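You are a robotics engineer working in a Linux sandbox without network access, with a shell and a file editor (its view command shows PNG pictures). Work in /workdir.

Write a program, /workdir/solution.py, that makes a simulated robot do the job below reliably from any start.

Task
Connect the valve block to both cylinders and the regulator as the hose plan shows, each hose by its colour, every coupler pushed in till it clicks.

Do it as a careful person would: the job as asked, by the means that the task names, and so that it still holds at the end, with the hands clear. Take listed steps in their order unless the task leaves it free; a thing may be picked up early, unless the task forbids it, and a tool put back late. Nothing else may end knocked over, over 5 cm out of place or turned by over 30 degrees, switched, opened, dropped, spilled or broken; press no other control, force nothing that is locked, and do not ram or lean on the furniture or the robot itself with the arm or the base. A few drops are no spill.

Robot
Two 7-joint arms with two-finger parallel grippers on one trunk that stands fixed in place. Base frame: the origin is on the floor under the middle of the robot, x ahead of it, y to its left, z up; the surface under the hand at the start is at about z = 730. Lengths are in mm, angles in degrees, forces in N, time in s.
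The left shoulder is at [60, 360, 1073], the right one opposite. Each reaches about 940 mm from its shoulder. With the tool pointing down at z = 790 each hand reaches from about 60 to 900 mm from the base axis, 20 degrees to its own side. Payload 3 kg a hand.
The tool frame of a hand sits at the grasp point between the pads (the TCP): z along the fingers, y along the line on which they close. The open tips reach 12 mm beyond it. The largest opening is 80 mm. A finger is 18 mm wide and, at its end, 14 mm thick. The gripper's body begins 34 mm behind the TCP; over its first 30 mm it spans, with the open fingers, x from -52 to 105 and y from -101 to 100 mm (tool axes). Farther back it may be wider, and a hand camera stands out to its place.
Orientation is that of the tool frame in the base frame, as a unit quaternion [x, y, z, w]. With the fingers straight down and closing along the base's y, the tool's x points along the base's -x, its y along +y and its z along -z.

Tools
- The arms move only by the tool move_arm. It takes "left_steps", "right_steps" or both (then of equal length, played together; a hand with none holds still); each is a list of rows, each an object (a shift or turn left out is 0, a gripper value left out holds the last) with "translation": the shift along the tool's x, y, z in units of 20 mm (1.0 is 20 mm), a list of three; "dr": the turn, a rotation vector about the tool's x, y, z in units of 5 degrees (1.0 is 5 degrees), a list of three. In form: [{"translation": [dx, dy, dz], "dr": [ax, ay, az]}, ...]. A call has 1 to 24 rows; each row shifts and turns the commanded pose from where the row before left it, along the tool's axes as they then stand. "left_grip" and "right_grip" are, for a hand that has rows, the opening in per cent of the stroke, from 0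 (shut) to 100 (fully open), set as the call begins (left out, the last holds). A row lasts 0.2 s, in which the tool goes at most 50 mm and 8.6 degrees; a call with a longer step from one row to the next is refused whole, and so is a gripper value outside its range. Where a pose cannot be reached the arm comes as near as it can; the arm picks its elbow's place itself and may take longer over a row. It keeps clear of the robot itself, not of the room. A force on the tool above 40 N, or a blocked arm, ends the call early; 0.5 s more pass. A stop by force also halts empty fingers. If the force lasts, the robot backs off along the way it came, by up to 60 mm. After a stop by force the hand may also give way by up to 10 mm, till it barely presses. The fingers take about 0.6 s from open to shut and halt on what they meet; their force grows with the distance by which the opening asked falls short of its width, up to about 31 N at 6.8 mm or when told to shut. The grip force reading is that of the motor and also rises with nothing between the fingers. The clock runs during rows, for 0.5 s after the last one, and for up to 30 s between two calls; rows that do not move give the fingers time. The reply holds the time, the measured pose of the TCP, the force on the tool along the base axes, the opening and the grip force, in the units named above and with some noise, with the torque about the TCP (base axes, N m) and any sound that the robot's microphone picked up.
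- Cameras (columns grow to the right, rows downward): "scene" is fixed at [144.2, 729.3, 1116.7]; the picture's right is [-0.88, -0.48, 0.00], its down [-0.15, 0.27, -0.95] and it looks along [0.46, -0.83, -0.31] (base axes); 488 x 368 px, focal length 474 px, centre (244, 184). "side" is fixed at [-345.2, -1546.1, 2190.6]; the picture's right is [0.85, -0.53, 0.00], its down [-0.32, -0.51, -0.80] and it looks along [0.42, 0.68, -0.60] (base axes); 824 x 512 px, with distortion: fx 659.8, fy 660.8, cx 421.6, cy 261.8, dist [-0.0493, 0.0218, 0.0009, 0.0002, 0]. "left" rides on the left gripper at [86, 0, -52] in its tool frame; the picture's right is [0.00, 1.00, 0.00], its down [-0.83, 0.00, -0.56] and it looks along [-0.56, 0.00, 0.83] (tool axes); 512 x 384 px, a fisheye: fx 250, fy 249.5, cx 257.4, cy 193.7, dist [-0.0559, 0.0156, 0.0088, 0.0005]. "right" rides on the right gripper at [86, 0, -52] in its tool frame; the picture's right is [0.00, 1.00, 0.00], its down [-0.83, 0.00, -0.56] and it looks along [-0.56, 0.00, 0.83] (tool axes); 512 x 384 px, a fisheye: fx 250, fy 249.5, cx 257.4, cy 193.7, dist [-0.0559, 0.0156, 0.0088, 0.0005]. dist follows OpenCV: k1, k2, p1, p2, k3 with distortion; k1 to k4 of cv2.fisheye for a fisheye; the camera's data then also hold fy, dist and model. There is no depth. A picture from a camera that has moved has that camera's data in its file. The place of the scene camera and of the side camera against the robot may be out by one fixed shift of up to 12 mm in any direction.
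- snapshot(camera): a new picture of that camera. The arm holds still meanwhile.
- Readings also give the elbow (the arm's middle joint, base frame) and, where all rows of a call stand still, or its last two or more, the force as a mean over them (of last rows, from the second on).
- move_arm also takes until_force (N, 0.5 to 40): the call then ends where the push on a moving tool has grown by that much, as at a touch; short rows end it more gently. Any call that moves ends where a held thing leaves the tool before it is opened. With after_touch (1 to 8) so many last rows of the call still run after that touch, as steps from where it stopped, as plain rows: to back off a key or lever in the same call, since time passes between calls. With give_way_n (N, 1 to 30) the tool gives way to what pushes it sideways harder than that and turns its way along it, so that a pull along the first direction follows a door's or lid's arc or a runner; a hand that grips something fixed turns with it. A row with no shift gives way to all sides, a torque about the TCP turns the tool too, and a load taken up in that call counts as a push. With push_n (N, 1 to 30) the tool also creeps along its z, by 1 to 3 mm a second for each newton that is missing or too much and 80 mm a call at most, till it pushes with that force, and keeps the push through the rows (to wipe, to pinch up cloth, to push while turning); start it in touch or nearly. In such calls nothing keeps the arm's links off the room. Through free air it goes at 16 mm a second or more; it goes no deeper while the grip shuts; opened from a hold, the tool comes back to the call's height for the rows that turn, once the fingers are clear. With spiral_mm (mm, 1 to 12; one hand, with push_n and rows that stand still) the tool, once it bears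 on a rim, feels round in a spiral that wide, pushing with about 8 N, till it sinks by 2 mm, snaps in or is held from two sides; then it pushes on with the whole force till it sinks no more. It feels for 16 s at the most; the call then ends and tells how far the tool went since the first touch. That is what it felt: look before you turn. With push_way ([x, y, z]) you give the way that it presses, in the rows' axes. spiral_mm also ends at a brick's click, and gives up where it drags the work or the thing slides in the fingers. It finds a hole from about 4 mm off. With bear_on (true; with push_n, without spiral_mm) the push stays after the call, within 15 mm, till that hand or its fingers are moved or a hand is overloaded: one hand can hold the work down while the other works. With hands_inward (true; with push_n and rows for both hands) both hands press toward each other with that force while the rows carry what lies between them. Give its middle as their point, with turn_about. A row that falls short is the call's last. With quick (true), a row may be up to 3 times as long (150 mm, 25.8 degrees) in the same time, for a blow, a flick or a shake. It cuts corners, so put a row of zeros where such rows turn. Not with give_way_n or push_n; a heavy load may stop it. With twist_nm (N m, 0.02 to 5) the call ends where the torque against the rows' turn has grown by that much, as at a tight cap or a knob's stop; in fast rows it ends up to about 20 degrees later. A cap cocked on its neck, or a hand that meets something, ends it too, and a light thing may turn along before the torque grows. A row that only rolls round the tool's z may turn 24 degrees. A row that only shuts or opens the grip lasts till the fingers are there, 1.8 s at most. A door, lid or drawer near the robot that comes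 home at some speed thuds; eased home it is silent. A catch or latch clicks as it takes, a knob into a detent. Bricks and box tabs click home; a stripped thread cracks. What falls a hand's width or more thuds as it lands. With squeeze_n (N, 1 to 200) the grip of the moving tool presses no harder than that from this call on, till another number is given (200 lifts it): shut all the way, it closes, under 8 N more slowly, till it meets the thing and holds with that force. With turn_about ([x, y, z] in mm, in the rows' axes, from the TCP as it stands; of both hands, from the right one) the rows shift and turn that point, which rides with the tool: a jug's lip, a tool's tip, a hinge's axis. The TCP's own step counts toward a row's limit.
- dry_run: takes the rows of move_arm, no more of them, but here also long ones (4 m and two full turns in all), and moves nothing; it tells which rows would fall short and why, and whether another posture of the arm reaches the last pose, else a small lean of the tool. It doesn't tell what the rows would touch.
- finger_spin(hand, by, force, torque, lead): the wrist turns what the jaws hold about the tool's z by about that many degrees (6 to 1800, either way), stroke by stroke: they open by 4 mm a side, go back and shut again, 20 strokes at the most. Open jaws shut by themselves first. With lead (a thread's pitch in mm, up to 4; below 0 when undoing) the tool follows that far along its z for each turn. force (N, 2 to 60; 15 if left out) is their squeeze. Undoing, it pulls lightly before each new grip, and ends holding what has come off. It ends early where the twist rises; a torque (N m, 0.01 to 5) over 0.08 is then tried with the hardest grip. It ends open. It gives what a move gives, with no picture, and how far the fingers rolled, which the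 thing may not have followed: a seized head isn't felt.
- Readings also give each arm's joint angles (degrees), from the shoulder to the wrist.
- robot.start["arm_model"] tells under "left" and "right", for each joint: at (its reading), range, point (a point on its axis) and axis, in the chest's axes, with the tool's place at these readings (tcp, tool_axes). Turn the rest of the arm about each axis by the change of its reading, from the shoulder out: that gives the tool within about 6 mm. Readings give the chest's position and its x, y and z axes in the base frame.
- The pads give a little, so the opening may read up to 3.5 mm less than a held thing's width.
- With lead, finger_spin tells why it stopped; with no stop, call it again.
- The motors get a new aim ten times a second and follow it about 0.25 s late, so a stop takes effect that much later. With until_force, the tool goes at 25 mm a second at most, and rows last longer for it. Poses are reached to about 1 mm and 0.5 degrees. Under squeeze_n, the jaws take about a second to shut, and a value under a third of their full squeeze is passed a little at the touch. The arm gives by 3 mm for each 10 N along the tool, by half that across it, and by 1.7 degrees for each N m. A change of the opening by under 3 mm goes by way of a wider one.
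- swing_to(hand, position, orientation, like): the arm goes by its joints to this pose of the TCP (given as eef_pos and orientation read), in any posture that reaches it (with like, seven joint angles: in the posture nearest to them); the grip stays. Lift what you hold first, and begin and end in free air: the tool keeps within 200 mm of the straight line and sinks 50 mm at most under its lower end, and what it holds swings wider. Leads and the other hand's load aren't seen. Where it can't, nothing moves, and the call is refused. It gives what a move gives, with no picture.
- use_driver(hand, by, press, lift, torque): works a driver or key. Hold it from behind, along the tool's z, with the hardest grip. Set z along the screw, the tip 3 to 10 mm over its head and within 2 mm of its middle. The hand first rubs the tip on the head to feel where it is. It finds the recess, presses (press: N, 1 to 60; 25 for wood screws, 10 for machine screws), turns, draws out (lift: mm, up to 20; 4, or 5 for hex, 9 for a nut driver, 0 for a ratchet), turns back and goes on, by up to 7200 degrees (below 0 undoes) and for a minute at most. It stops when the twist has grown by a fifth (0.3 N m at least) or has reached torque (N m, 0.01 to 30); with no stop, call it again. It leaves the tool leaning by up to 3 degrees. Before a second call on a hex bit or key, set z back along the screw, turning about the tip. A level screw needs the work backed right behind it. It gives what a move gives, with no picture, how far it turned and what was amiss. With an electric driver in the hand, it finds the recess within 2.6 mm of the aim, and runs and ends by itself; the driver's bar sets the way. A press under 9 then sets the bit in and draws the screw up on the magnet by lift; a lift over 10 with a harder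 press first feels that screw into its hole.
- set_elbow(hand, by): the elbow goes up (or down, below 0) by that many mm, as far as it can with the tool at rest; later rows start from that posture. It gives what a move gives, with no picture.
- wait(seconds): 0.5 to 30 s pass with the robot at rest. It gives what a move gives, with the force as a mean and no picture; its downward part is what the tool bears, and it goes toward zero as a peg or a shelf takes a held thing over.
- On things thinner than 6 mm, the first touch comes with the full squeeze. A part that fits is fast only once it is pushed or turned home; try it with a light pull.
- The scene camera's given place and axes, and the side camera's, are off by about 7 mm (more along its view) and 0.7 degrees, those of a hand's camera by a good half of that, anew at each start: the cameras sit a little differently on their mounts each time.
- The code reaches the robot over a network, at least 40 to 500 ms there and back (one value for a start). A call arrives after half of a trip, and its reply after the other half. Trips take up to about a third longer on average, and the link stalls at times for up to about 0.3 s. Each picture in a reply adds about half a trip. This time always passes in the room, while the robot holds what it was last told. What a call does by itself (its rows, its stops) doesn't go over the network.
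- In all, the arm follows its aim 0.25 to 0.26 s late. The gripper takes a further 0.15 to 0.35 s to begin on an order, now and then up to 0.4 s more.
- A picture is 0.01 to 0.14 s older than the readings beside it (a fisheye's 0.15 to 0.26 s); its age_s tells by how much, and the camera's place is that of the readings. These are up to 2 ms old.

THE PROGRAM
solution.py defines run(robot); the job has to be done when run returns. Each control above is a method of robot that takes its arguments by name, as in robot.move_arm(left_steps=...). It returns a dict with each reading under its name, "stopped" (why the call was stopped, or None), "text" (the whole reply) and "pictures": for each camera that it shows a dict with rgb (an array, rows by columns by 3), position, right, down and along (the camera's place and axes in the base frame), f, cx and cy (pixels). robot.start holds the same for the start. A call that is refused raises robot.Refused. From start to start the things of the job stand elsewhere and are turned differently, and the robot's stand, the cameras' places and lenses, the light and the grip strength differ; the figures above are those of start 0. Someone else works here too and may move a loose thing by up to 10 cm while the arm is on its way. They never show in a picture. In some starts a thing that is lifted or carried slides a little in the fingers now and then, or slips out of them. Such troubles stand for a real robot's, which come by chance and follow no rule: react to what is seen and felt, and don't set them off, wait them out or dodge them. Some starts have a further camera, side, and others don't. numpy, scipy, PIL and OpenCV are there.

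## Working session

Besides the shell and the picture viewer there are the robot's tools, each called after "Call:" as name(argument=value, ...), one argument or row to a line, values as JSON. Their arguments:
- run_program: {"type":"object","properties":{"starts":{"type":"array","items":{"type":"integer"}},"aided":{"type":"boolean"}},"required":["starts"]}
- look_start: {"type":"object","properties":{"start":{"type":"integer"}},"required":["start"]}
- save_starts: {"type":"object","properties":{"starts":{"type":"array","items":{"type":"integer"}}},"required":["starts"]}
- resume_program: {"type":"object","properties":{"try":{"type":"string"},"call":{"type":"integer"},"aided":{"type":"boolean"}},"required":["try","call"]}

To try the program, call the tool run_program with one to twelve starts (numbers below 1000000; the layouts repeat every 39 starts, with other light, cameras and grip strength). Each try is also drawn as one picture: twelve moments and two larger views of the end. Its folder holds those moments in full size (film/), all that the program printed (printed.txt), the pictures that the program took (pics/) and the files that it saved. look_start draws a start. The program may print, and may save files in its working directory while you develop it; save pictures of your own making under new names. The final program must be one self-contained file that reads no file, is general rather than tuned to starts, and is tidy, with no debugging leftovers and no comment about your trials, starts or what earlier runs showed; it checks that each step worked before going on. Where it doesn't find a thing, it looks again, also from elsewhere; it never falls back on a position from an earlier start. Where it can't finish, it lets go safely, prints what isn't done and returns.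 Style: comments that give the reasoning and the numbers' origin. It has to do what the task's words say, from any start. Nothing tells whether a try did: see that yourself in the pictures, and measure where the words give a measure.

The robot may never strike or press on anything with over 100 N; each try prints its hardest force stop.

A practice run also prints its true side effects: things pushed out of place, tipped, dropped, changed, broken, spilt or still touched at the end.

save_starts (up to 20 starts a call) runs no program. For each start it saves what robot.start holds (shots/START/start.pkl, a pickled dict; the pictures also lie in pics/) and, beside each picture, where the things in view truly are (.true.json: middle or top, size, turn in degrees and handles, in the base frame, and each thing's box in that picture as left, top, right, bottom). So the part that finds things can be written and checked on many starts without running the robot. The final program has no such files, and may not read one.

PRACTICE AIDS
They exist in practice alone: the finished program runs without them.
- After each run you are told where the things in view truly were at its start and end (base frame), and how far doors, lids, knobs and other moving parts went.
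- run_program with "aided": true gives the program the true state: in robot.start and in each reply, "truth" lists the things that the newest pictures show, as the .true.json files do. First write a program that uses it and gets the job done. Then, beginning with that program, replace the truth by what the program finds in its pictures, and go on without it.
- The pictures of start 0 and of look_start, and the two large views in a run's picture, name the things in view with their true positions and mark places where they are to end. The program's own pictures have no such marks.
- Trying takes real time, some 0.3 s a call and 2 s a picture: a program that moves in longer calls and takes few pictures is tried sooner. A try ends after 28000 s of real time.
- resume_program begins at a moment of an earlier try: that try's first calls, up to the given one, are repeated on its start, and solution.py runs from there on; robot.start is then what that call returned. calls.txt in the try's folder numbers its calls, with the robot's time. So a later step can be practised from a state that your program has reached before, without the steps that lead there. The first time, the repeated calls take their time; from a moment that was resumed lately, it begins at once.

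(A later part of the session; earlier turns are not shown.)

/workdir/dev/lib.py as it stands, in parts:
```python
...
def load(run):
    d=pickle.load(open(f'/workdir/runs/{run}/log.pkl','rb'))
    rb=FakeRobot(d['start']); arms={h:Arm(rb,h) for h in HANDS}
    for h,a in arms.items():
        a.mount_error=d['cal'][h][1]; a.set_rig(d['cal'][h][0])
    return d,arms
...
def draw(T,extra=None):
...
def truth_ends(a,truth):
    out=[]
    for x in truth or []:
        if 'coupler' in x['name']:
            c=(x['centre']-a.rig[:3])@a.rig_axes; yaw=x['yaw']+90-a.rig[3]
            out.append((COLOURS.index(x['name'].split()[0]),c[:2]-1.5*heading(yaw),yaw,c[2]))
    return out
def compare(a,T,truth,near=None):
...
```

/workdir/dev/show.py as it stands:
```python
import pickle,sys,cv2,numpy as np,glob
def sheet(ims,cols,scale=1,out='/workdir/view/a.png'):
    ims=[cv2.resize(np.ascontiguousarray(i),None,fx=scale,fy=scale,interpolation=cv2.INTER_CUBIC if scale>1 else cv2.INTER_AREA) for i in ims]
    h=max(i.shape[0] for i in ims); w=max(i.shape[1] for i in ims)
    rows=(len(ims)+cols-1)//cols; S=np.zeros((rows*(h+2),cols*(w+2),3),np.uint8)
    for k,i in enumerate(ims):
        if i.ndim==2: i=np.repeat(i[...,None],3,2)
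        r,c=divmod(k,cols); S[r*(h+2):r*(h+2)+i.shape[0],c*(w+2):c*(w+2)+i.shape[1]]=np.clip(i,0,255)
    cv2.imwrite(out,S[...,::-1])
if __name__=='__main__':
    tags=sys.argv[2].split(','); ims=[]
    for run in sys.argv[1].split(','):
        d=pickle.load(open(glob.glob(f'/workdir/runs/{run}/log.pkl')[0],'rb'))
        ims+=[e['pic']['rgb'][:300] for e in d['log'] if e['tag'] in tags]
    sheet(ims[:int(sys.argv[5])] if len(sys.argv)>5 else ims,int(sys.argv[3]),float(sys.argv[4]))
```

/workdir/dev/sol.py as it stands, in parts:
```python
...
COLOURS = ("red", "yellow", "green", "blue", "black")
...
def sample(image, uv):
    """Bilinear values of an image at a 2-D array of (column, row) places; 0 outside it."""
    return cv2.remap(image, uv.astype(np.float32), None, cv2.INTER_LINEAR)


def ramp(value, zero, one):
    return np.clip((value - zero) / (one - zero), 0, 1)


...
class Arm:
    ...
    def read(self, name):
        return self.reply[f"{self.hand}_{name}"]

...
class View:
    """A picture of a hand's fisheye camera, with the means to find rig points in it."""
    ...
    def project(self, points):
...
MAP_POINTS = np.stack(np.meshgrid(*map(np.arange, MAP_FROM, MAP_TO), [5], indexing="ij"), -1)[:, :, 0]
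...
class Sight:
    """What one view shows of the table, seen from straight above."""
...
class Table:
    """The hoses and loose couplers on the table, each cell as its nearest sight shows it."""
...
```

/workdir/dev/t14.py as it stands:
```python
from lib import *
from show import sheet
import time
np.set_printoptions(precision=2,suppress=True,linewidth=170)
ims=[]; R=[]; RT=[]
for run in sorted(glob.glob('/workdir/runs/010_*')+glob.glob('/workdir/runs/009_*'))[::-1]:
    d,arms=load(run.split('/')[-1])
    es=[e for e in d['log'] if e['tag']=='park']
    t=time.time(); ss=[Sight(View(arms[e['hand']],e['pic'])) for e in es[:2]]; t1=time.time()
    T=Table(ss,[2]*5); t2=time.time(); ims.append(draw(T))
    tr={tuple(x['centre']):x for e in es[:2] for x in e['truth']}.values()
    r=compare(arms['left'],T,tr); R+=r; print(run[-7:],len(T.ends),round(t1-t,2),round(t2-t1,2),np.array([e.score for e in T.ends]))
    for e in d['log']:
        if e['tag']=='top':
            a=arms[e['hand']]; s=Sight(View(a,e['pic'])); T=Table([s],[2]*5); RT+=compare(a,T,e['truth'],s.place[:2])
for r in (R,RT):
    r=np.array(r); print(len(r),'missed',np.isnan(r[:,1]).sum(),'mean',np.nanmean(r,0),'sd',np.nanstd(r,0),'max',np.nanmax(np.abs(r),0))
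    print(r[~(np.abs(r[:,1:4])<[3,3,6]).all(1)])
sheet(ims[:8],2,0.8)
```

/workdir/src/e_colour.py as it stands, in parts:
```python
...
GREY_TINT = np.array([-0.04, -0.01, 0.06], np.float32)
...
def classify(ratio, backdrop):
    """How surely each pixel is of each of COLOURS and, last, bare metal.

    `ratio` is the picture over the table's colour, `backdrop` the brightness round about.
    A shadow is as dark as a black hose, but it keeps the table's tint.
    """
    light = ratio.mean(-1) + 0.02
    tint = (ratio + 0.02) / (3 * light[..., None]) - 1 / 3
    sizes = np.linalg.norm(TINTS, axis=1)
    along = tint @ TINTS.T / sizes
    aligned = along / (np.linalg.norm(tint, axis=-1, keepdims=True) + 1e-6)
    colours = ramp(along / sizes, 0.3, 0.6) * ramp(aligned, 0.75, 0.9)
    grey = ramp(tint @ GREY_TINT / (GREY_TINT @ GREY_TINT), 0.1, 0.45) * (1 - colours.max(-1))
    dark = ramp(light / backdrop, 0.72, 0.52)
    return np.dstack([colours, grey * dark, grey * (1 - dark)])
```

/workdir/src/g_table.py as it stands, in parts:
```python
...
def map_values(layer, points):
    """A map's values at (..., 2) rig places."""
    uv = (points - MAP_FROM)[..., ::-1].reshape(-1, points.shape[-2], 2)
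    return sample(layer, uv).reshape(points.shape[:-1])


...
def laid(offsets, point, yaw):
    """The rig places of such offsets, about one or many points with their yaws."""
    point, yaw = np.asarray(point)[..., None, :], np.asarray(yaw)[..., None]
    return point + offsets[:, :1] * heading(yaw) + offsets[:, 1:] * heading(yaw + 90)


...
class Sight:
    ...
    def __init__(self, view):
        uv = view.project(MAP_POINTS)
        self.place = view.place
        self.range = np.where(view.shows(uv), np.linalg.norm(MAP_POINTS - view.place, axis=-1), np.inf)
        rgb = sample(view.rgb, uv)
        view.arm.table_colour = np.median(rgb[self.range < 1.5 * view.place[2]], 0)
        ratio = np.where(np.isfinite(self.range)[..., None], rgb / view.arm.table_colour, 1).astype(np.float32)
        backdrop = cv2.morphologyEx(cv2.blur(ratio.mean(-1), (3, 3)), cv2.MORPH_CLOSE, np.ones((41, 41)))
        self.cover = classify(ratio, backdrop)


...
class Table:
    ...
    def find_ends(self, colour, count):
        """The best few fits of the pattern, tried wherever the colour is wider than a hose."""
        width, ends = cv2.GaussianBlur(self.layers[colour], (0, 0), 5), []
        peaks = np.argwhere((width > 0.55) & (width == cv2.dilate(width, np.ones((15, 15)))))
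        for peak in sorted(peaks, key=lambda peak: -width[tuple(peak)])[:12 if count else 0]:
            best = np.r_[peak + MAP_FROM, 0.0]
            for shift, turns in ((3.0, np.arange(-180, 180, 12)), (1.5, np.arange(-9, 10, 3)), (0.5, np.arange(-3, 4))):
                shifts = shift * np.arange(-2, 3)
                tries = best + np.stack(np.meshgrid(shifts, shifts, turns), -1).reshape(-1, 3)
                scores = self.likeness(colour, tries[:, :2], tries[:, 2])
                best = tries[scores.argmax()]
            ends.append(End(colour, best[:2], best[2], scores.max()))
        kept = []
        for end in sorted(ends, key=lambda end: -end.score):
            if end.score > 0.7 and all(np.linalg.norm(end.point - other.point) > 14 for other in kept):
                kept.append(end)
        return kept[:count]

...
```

View /workdir/view/a.png

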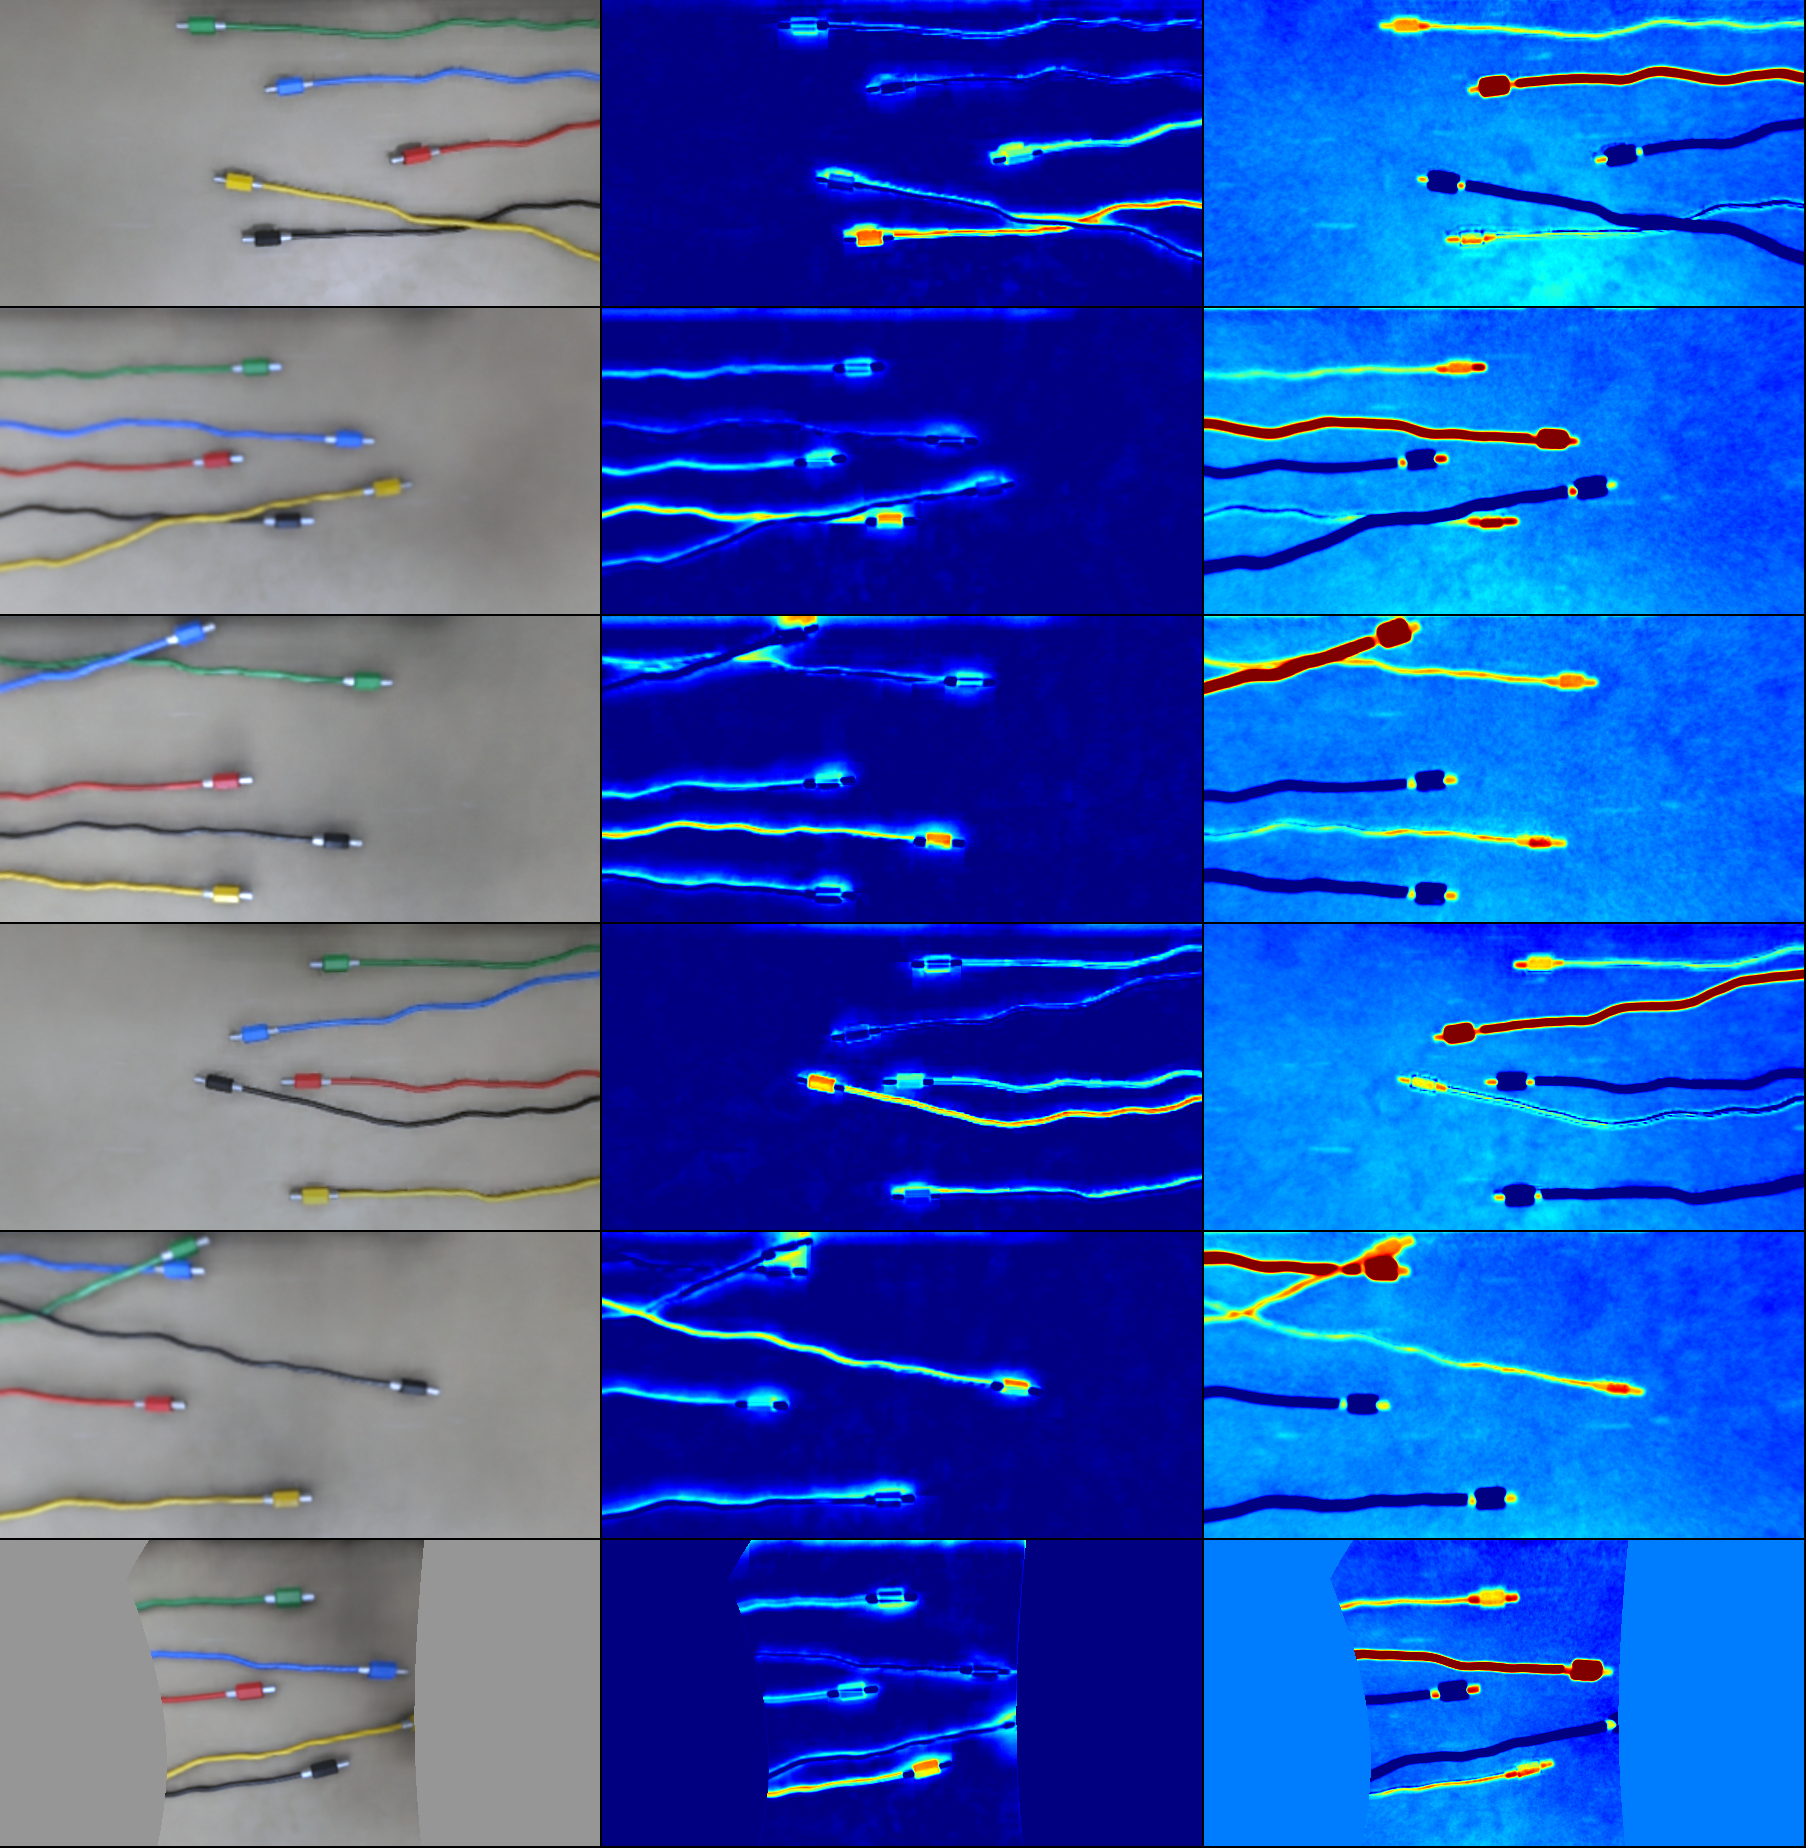

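```bash
cd /workdir; python - <<'EOF'
p='/workdir/src/e_colour.py'; s=open(p).read()
s=s[:s.index("    grey = ramp(tint")]+'''    plain = 1 - colours.max(-1)
    grey = np.clip(tint @ GREY_TINT / (GREY_TINT @ GREY_TINT), -1, 1.3)
    black = ramp(ratio.max(-1) / backdrop - 0.2 * grey, 0.66, 0.48)
    return np.dstack([colours, plain * black, plain * (1 - black) * ramp(grey, 0.3, 0.6)])
'''
s=s.replace("    A shadow is as dark as a black hose, but it keeps the table's tint.\n","    Shadows keep the table's tint, so a grey tint counts toward black.\n")
open(p,'w').write(s)
p='/workdir/src/g_table.py'; s=open(p).read()
s=s.replace('''        backdrop = cv2.morphologyEx(cv2.blur(ratio.mean(-1), (3, 3)), cv2.MORPH_CLOSE, np.ones((41, 41)))
        self.cover = classify(ratio, backdrop)
''','''        backdrop = ndimage.percentile_filter(ratio[::4, ::4].mean(-1), 70, size=13)
        self.cover = classify(ratio, cv2.resize(backdrop, ratio.shape[1::-1]) + 0.01)
''')
open(p,'w').write(s)
EOF
cd dev; python t14.py
```

```text
start73 10 1.31 2.2 [1.53 1.44 1.44 1.42 1.54 1.52 1.56 1.53 1.43 1.33]
start66 10 1.16 2.46 [1.44 1.42 1.42 1.36 1.55 1.47 1.54 1.51 1.48 1.43]
start61 10 1.03 2.62 [1.48 1.44 1.47 1.46 1.54 1.53 1.54 1.53 1.49 1.3 ]
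start59 10 0.99 2.01 [1.52 1.49 1.42 1.4  1.52 1.45 1.53 1.52 1.48 1.38]
start53 10 0.84 1.83 [1.47 1.39 1.37 1.33 1.54 1.41 1.55 1.21 1.43 1.36]
start48 10 0.94 1.59 [1.47 1.41 1.44 1.36 1.53 1.5  1.53 1.52 1.46 1.43]
start44 10 0.92 2.3 [1.45 1.44 1.45 1.4  1.51 1.49 1.54 1.49 1.4  1.18]
start39 10 1.13 2.14 [1.3  1.29 1.27 1.17 1.54 1.53 1.51 1.43 1.32 1.2 ]
_start5 10 1.05 2.22 [1.43 1.41 1.44 1.41 1.52 1.5  1.54 1.52 1.46 1.34]
start34 10 1.09 2.57 [1.52 1.37 1.41 1.39 1.56 1.51 1.54 1.53 1.4  1.15]
start31 9 1.22 2.52 [1.4  1.37 1.34 1.05 1.5  1.49 1.53 1.36 1.32]
start20 10 1.16 2.4 [1.46 1.42 1.39 1.35 1.48 1.46 1.52 1.52 1.47 1.4 ]
start14 10 1.15 2.11 [1.48 1.41 1.41 1.13 1.55 1.53 1.56 1.21 1.42 1.41]
_start0 10 1.19 2.54 [1.46 1.45 1.46 1.42 1.55 1.52 1.52 1.48 1.46 1.37]
140 missed 1 mean [ 2.   -0.15 -0.48 -0.05  1.43  6.81] sd [1.41 1.35 1.28 1.27 0.15 1.86] max [ 4.    3.21  4.73  3.07  1.56 17.  ]
[[ 1.   -3.06  1.4   1.82  1.42  6.99]
 [ 3.   -3.21 -0.37 -1.18  1.53  6.99]
 [ 0.   -1.52 -3.46  0.04  1.37  4.94]
 [ 1.   -3.08 -1.71  1.04  1.39  4.94]
 [ 1.    3.18 -2.04 -0.96  1.41  4.94]
 [ 2.    0.51  3.32 -2.03  1.5  10.04]
 [ 4.     nan   nan   nan  0.    9.04]
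 [ 2.    0.16 -3.68 -0.82  1.53  2.61]
 [ 4.   -2.04 -4.73 -2.82  1.41 12.61]]
58 missed 0 mean [ 2.55  0.62 -0.18 -3.27  1.45  7.33] sd [ 1.42  1.13  0.75 23.16  0.12  1.34] max [  4.     3.97   1.71 178.01   1.57  17.  ]
[[   0.      3.97    0.2  -178.01    1.55    7.  ]]
```

View /workdir/view/a.png

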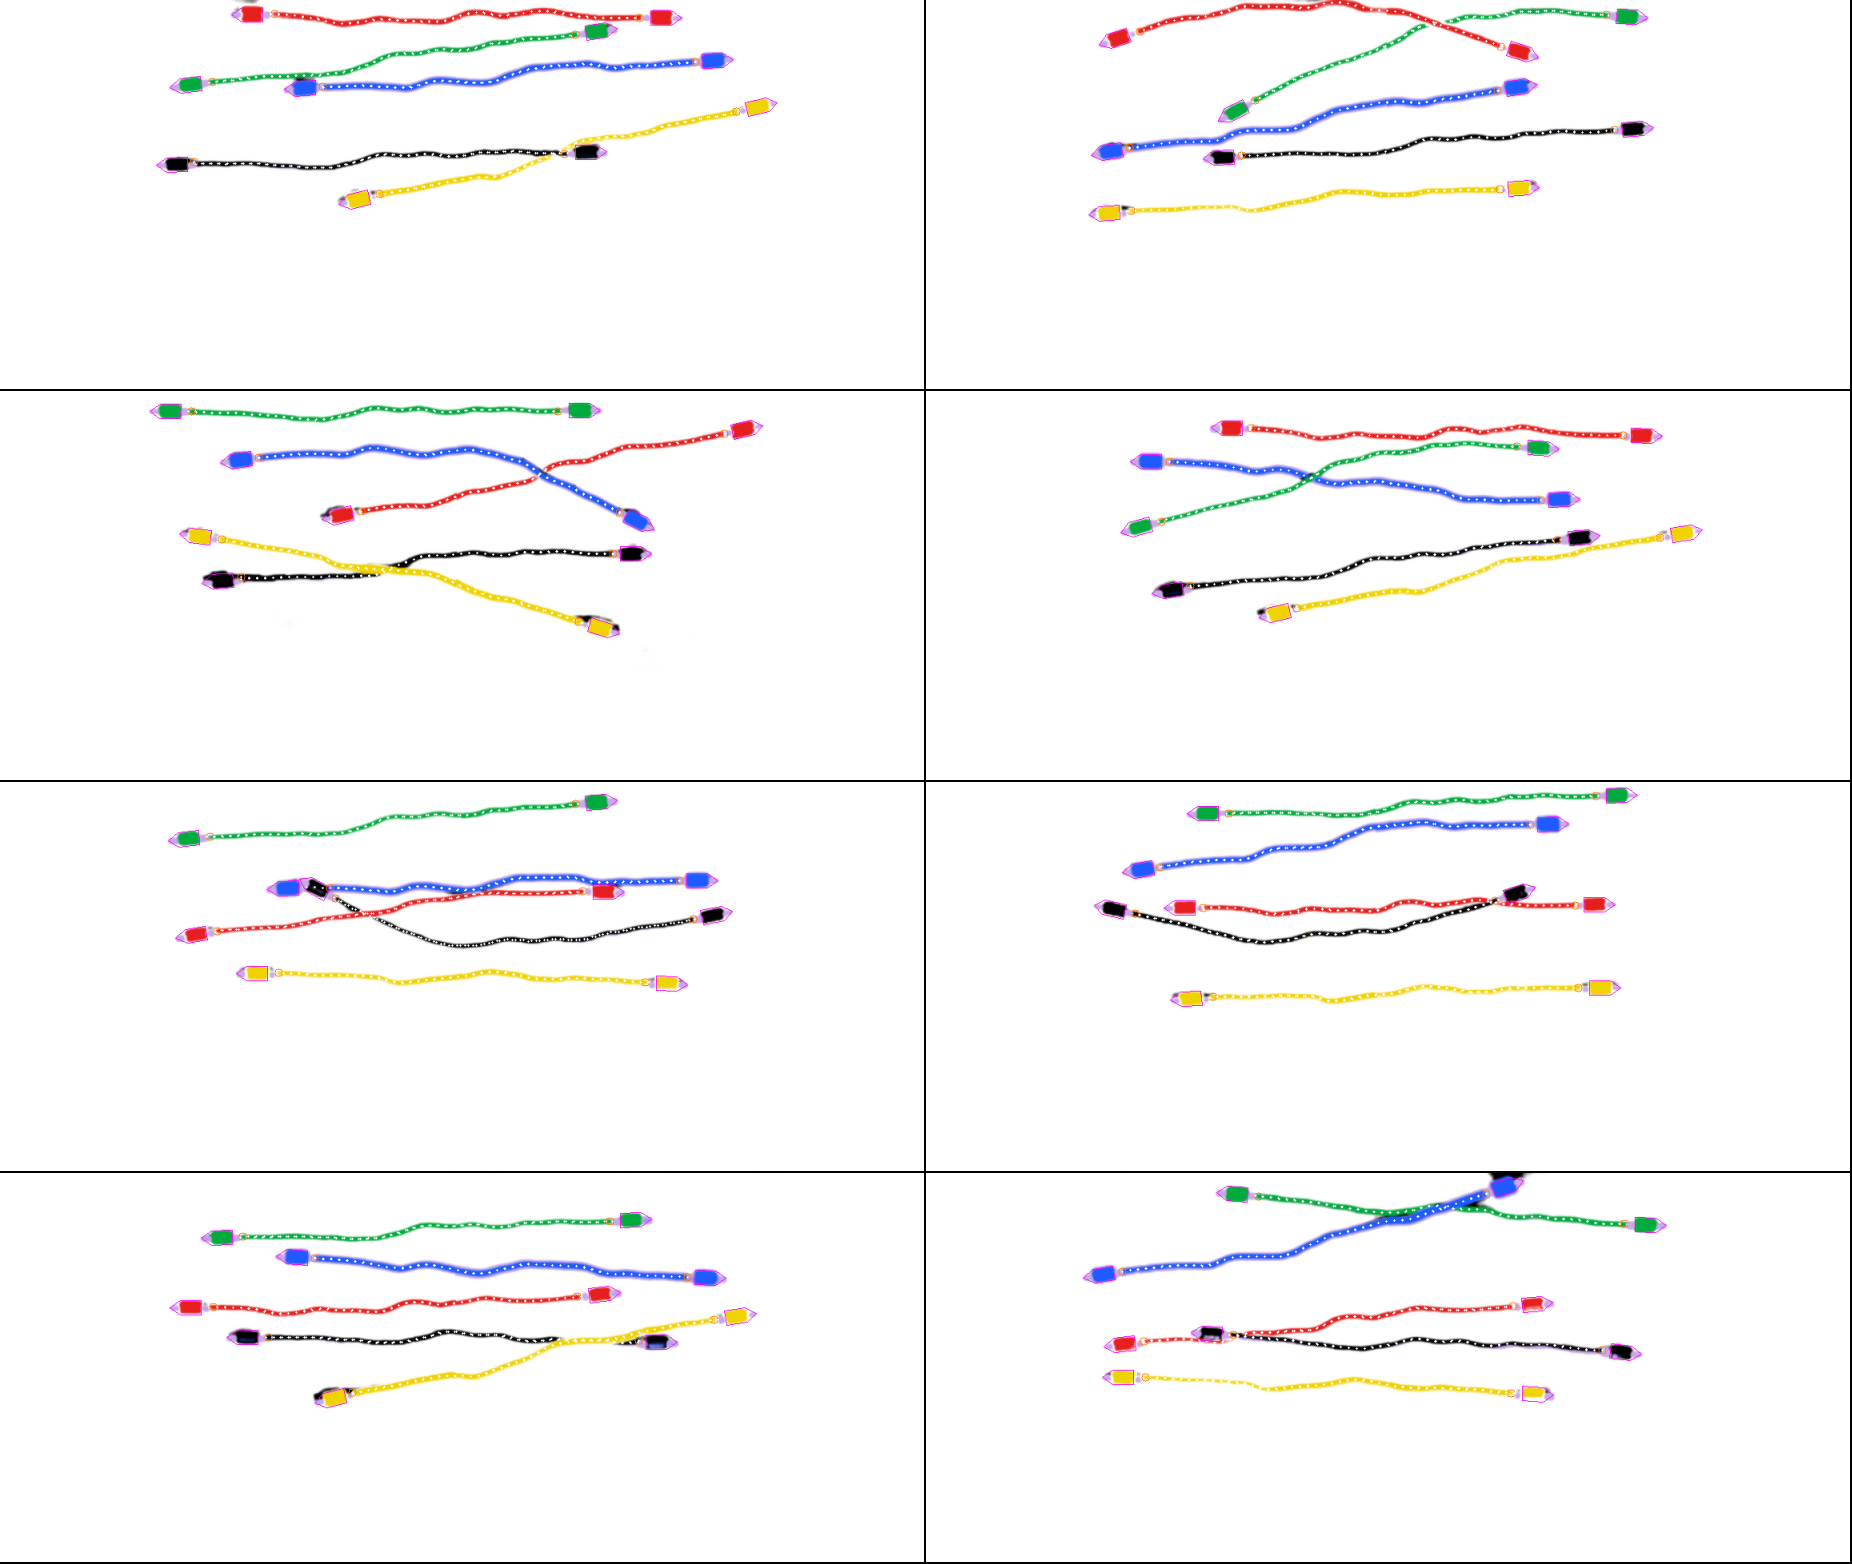

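```bash
cd /workdir; sed -i 's/ramp(along \/ sizes, 0.3, 0.6)/ramp(along \/ sizes, 0.24, 0.52)/' src/e_colour.py; cd dev; cat > t16.py <<'EOF'
from lib import *
from show import sheet
ims=[]
d,arms=load('009_start31'); es=[e for e in d['log'] if e['tag']=='park'][:2]
vs=[View(arms[e['hand']],e['pic']) for e in es]; T=Table([Sight(v) for v in vs],[2]*5)
ims+=[draw(T)[:200,250:650],np.clip(sample(vs[0].rgb,vs[0].project(MAP_POINTS)),0,255)[::-1,::-1][:200,250:650]]
for run in sorted(glob.glob('/workdir/runs/010_*')):
    d,arms=load(run.split('/')[-1])
    for e in d['log']:
        if e['tag']=='top':
            a=arms[e['hand']]; v=View(a,e['pic']); s=Sight(v); T=Table([s],[2]*5); r=compare(a,T,e['truth'],s.place[:2])
            if any(abs(x[3])>90 for x in r): print(run,e['truth']); ims+=[draw(T)[:300,500:900],e['pic']['rgb'][:260]]
sheet(ims,2,1.7)
EOF
python t16.py
```

```text
/workdir/runs/010_start39 [{'name': 'red air hose', 'centre': [511.0, -16.0, 736.0], 'corners': [[568.0, 202.0, 737.0], [568.0, 202.0, 737.0], [556.0, -233.0, 737.0], [556.0, -233.0, 737.0]], 'top_z': 741.0}, {'name': 'red coupler', 'centre': [579.0, 221.0, 739.0], 'size': [17.0, 15.0, 49.0], 'yaw': 141.0, 'tilt': 96, 'foot_top_z': [725.0, 752.0]}, {'name': 'red coupler', 'centre': [567.0, -252.0, 737.0], 'size': [17.0, 15.0, 49.0], 'yaw': 30.0, 'tilt': 90, 'foot_top_z': [726.0, 748.0]}, {'name': 'yellow air hose', 'centre': [437.0, 21.0, 734.0], 'corners': [[459.0, 255.0, 737.0], [459.0, 255.0, 737.0], [409.0, -212.0, 737.0], [409.0, -212.0, 737.0]], 'top_z': 737.0}, {'name': 'yellow coupler', 'centre': [460.0, 278.0, 737.0], 'size': [17.0, 15.0, 49.0], 'yaw': -4.0, 'tilt': 90, 'foot_top_z': [730.0, 745.0]}, {'name': 'yellow coupler', 'centre': [406.0, -234.0, 737.0], 'size': [17.0, 15.0, 49.0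], 'yaw': 172.0, 'tilt': 90, 'foot_top_z': [730.0, 745.0]}, {'name': 'green air hose', 'centre': [668.0, -117.0, 734.0], 'corners': [[686.0, 118.0, 737.0], [686.0, 118.0, 737.0], [650.0, -351.0, 737.0], [650.0, -351.0, 737.0]], 'top_z': 737.0}, {'name': 'green coupler', 'centre': [688.0, 140.0, 737.0], 'size': [17.0, 15.0, 49.0], 'yaw': -4.0, 'tilt': 90, 'foot_top_z': [730.0, 745.0]}, {'name': 'green coupler', 'centre': [650.0, -374.0, 737.0], 'size': [17.0, 15.0, 49.0], 'yaw': 178.0, 'tilt': 90, 'foot_top_z': [730.0, 745.0]}, {'name': 'black air hose', 'centre': [494.0, -82.0, 738.0], 'corners': [[511.0, 152.0, 740.0], [511.0, 152.0, 740.0], [481.0, -317.0, 737.0], [481.0, -317.0, 737.0]], 'top_z': 740.0}, {'name': 'black coupler', 'centre': [513.0, 175.0, 738.0], 'size': [17.0, 15.0, 49.0], 'yaw': -4.0, 'tilt': 86, 'foot_top_z': [729.0, 747.0]}, {'name': 'black coupler', 'centre': [481.0, -340.0, 737.0], 'size': [17.0, 15.0, 49.0], 'yaw': 179.0, 'tilt': 90, 'foot_top_z': [730.0, 745.0]}, {'name': 'blue air hose', 'centre': [632.0, 51.0, 735.0], 'corners': [[689.0, -177.0, 740.0], [594.0, 283.0, 737.0], [594.0, 283.0, 737.0], [689.0, -177.0, 740.0]], 'top_z': 740.0}, {'name': 'blue coupler', 'centre': [590.0, 305.0, 737.0], 'size': [17.0, 15.0, 49.0], 'yaw': 10.0, 'tilt': 90, 'foot_top_z': [730.0, 745.0]}, {'name': 'blue coupler', 'centre': [697.0, -198.0, 738.0], 'size': [17.0, 15.0, 49.0], 'yaw': -160.0, 'tilt': 86, 'foot_top_z': [729.0, 747.0]}, {'name': 'hose plan', 'centre': [904.0, -59.0, 898.0], 'size': [420.0, 178.0, 335.0], 'yaw': -93.0, 'tilt': 0, 'foot_top_z': [730.0, 1065.0]}]
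```

View /workdir/view/a.png

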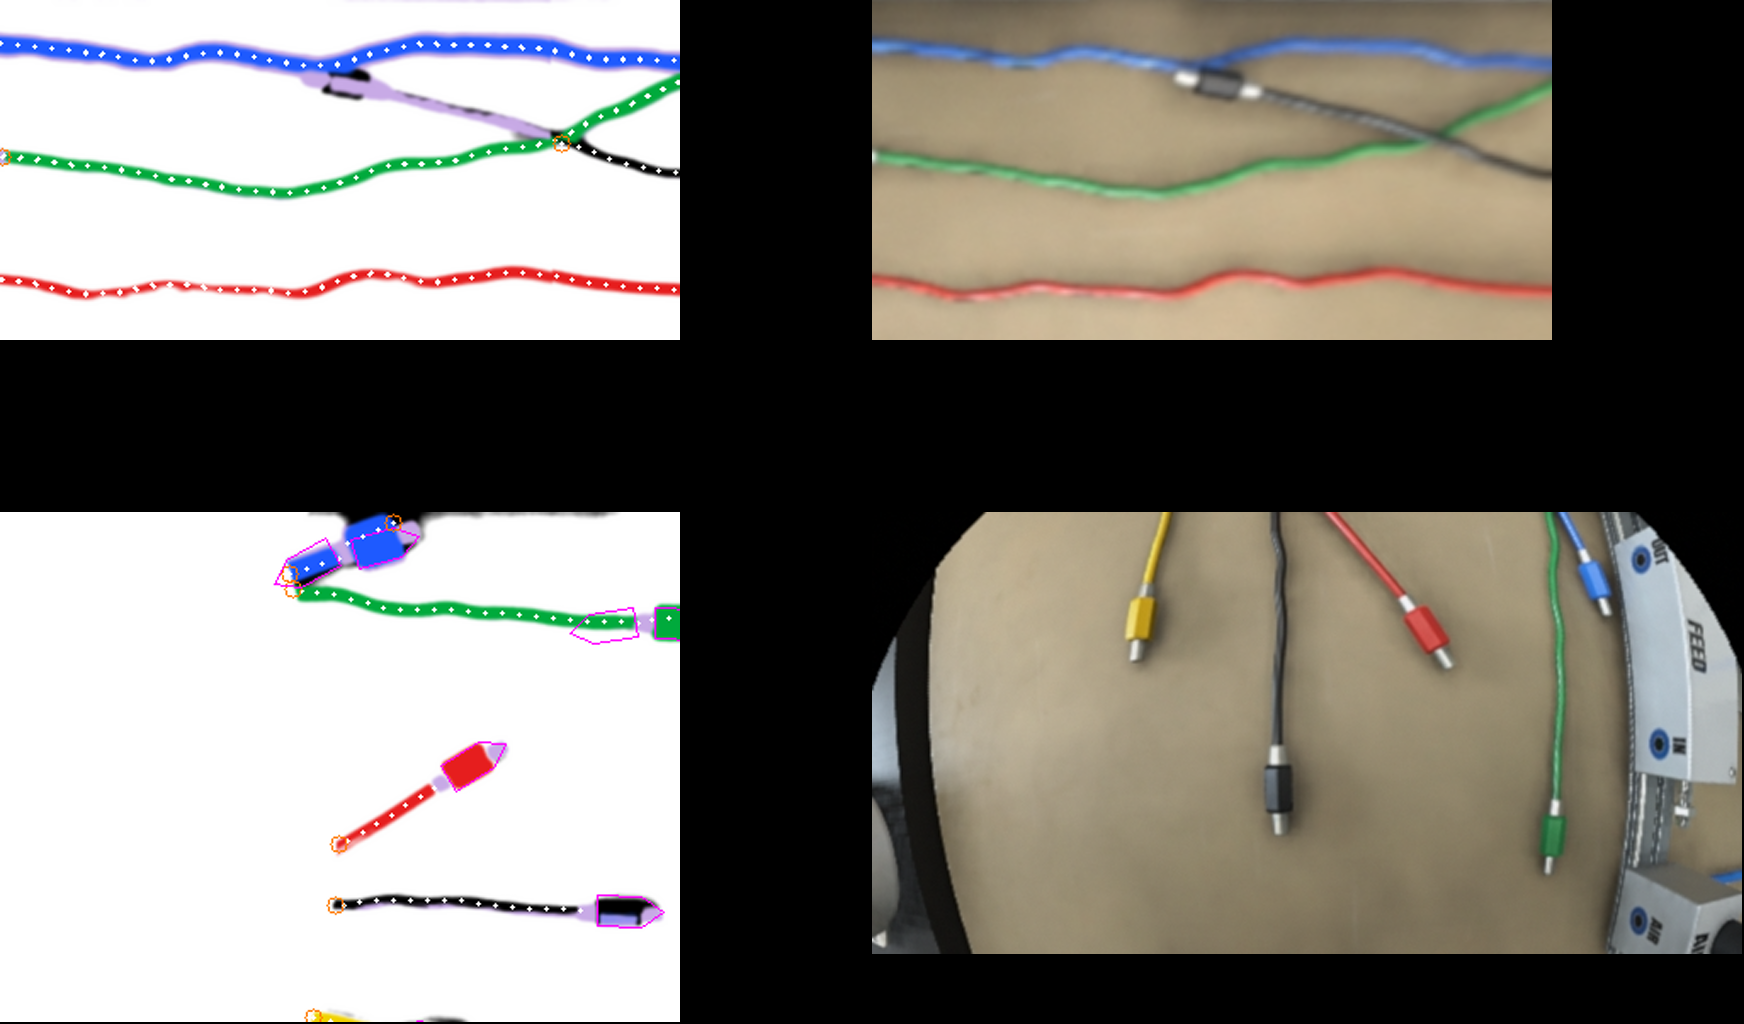

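```bash
cd /workdir; cat > src/e_colour.py <<'EOF'


# ---------------------------------------------------------------------------- colours

# What red, yellow, green and blue add to a pixel's shares of R, G and B (a third each once
# the picture is divided by the table's colour), and what anything grey or black adds.
TINTS = np.array([[0.21, -0.11, -0.09], [0.11, 0.07, -0.17], [-0.13, 0.12, 0.02], [-0.22, -0.06, 0.29]], np.float32)
GREY_TINT = np.array([-0.04, -0.01, 0.06], np.float32)
METAL = len(COLOURS)


def classify(ratio, backdrop):
    """How surely each pixel is of each of COLOURS and, last, bare metal.

    `ratio` is the picture over the table's colour, `backdrop` the brightness round about.
    Black is dark or, where it glints, a dull grey; the shadows and blurred edges that line
    the coloured things look the same and are left out.
    """
    light = ratio.mean(-1) + 0.02
    tint = (ratio + 0.02) / (3 * light[..., None]) - 1 / 3
    sizes = np.linalg.norm(TINTS, axis=1)
    along = tint @ TINTS.T / sizes
    aligned = along / (np.linalg.norm(tint, axis=-1, keepdims=True) + 1e-6)
    colours = ramp(along / sizes, 0.28, 0.55) * ramp(aligned, 0.75, 0.9)
    coloured = colours.max(-1)
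    grey = ramp(tint @ GREY_TINT / (GREY_TINT @ GREY_TINT), 0.3, 0.7)
    black = ramp(ratio.max(-1) / backdrop - 0.4 * grey, 0.64, 0.46)
    black *= 1 - cv2.dilate(coloured, np.ones((5, 5)))
    return np.dstack([colours, black, grey * (1 - coloured) * (1 - black)])
EOF
sed -i 's/end.score > 0.7 /end.score > 0.0 /' src/g_table.py
cd dev; cat > t17.py <<'EOF'
from lib import *
np.set_printoptions(precision=2,suppress=True,linewidth=170)
good=[];bad=[]
for run in sorted(glob.glob('/workdir/runs/010_*')+glob.glob('/workdir/runs/009_*')):
    d,arms=load(run.split('/')[-1])
    es=[e for e in d['log'] if e['tag']=='park']
    for group in (es[:2],es[2:]):
        T=Table([Sight(View(arms[e['hand']],e['pic'])) for e in group],[4]*5)
        tr=truth_ends(arms['left'],list({tuple(x['centre']):x for e in group for x in e['truth']}.values()))
        for e in T.ends:
            fill=map_values(T.layers[e.colour],laid(T.PATTERN[0][0],e.point,e.yaw)).mean()
            ok=any(c==e.colour and np.linalg.norm(p-e.point)<7 for c,p,_,_ in tr)
            (good if ok else bad).append((e.colour,e.score,fill))
good=np.array(good);bad=np.array(bad); print(len(good)); print(good[np.argsort(good[:,1])[:8]].T); print(good[np.argsort(good[:,2])[:8]].T); print(bad[np.argsort(-bad[:,1])[:12]].T)
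EOF
python t17.py; python show.py $(cd ../runs; ls -d 009* 010* | tr '\n' ',' | sed 's/,$//') plan 6 0.6
```

```text
280
[[4.   4.   4.   4.   4.   4.   4.   1.  ]
 [1.02 1.05 1.1  1.1  1.11 1.13 1.14 1.16]
 [0.67 0.6  0.74 0.75 0.62 0.71 0.86 0.84]]
[[4.   4.   4.   4.   1.   1.   1.   4.  ]
 [1.05 1.11 1.02 1.13 1.21 1.22 1.2  1.1 ]
 [0.6  0.62 0.67 0.71 0.72 0.73 0.73 0.74]]
[[3.   4.   3.   1.   1.   1.   1.   1.   1.   1.   1.   1.  ]
 [0.95 0.86 0.86 0.85 0.85 0.85 0.85 0.85 0.84 0.83 0.83 0.83]
 [0.5  0.55 0.48 0.55 0.54 0.54 0.53 0.55 0.47 0.47 0.57 0.46]]
```

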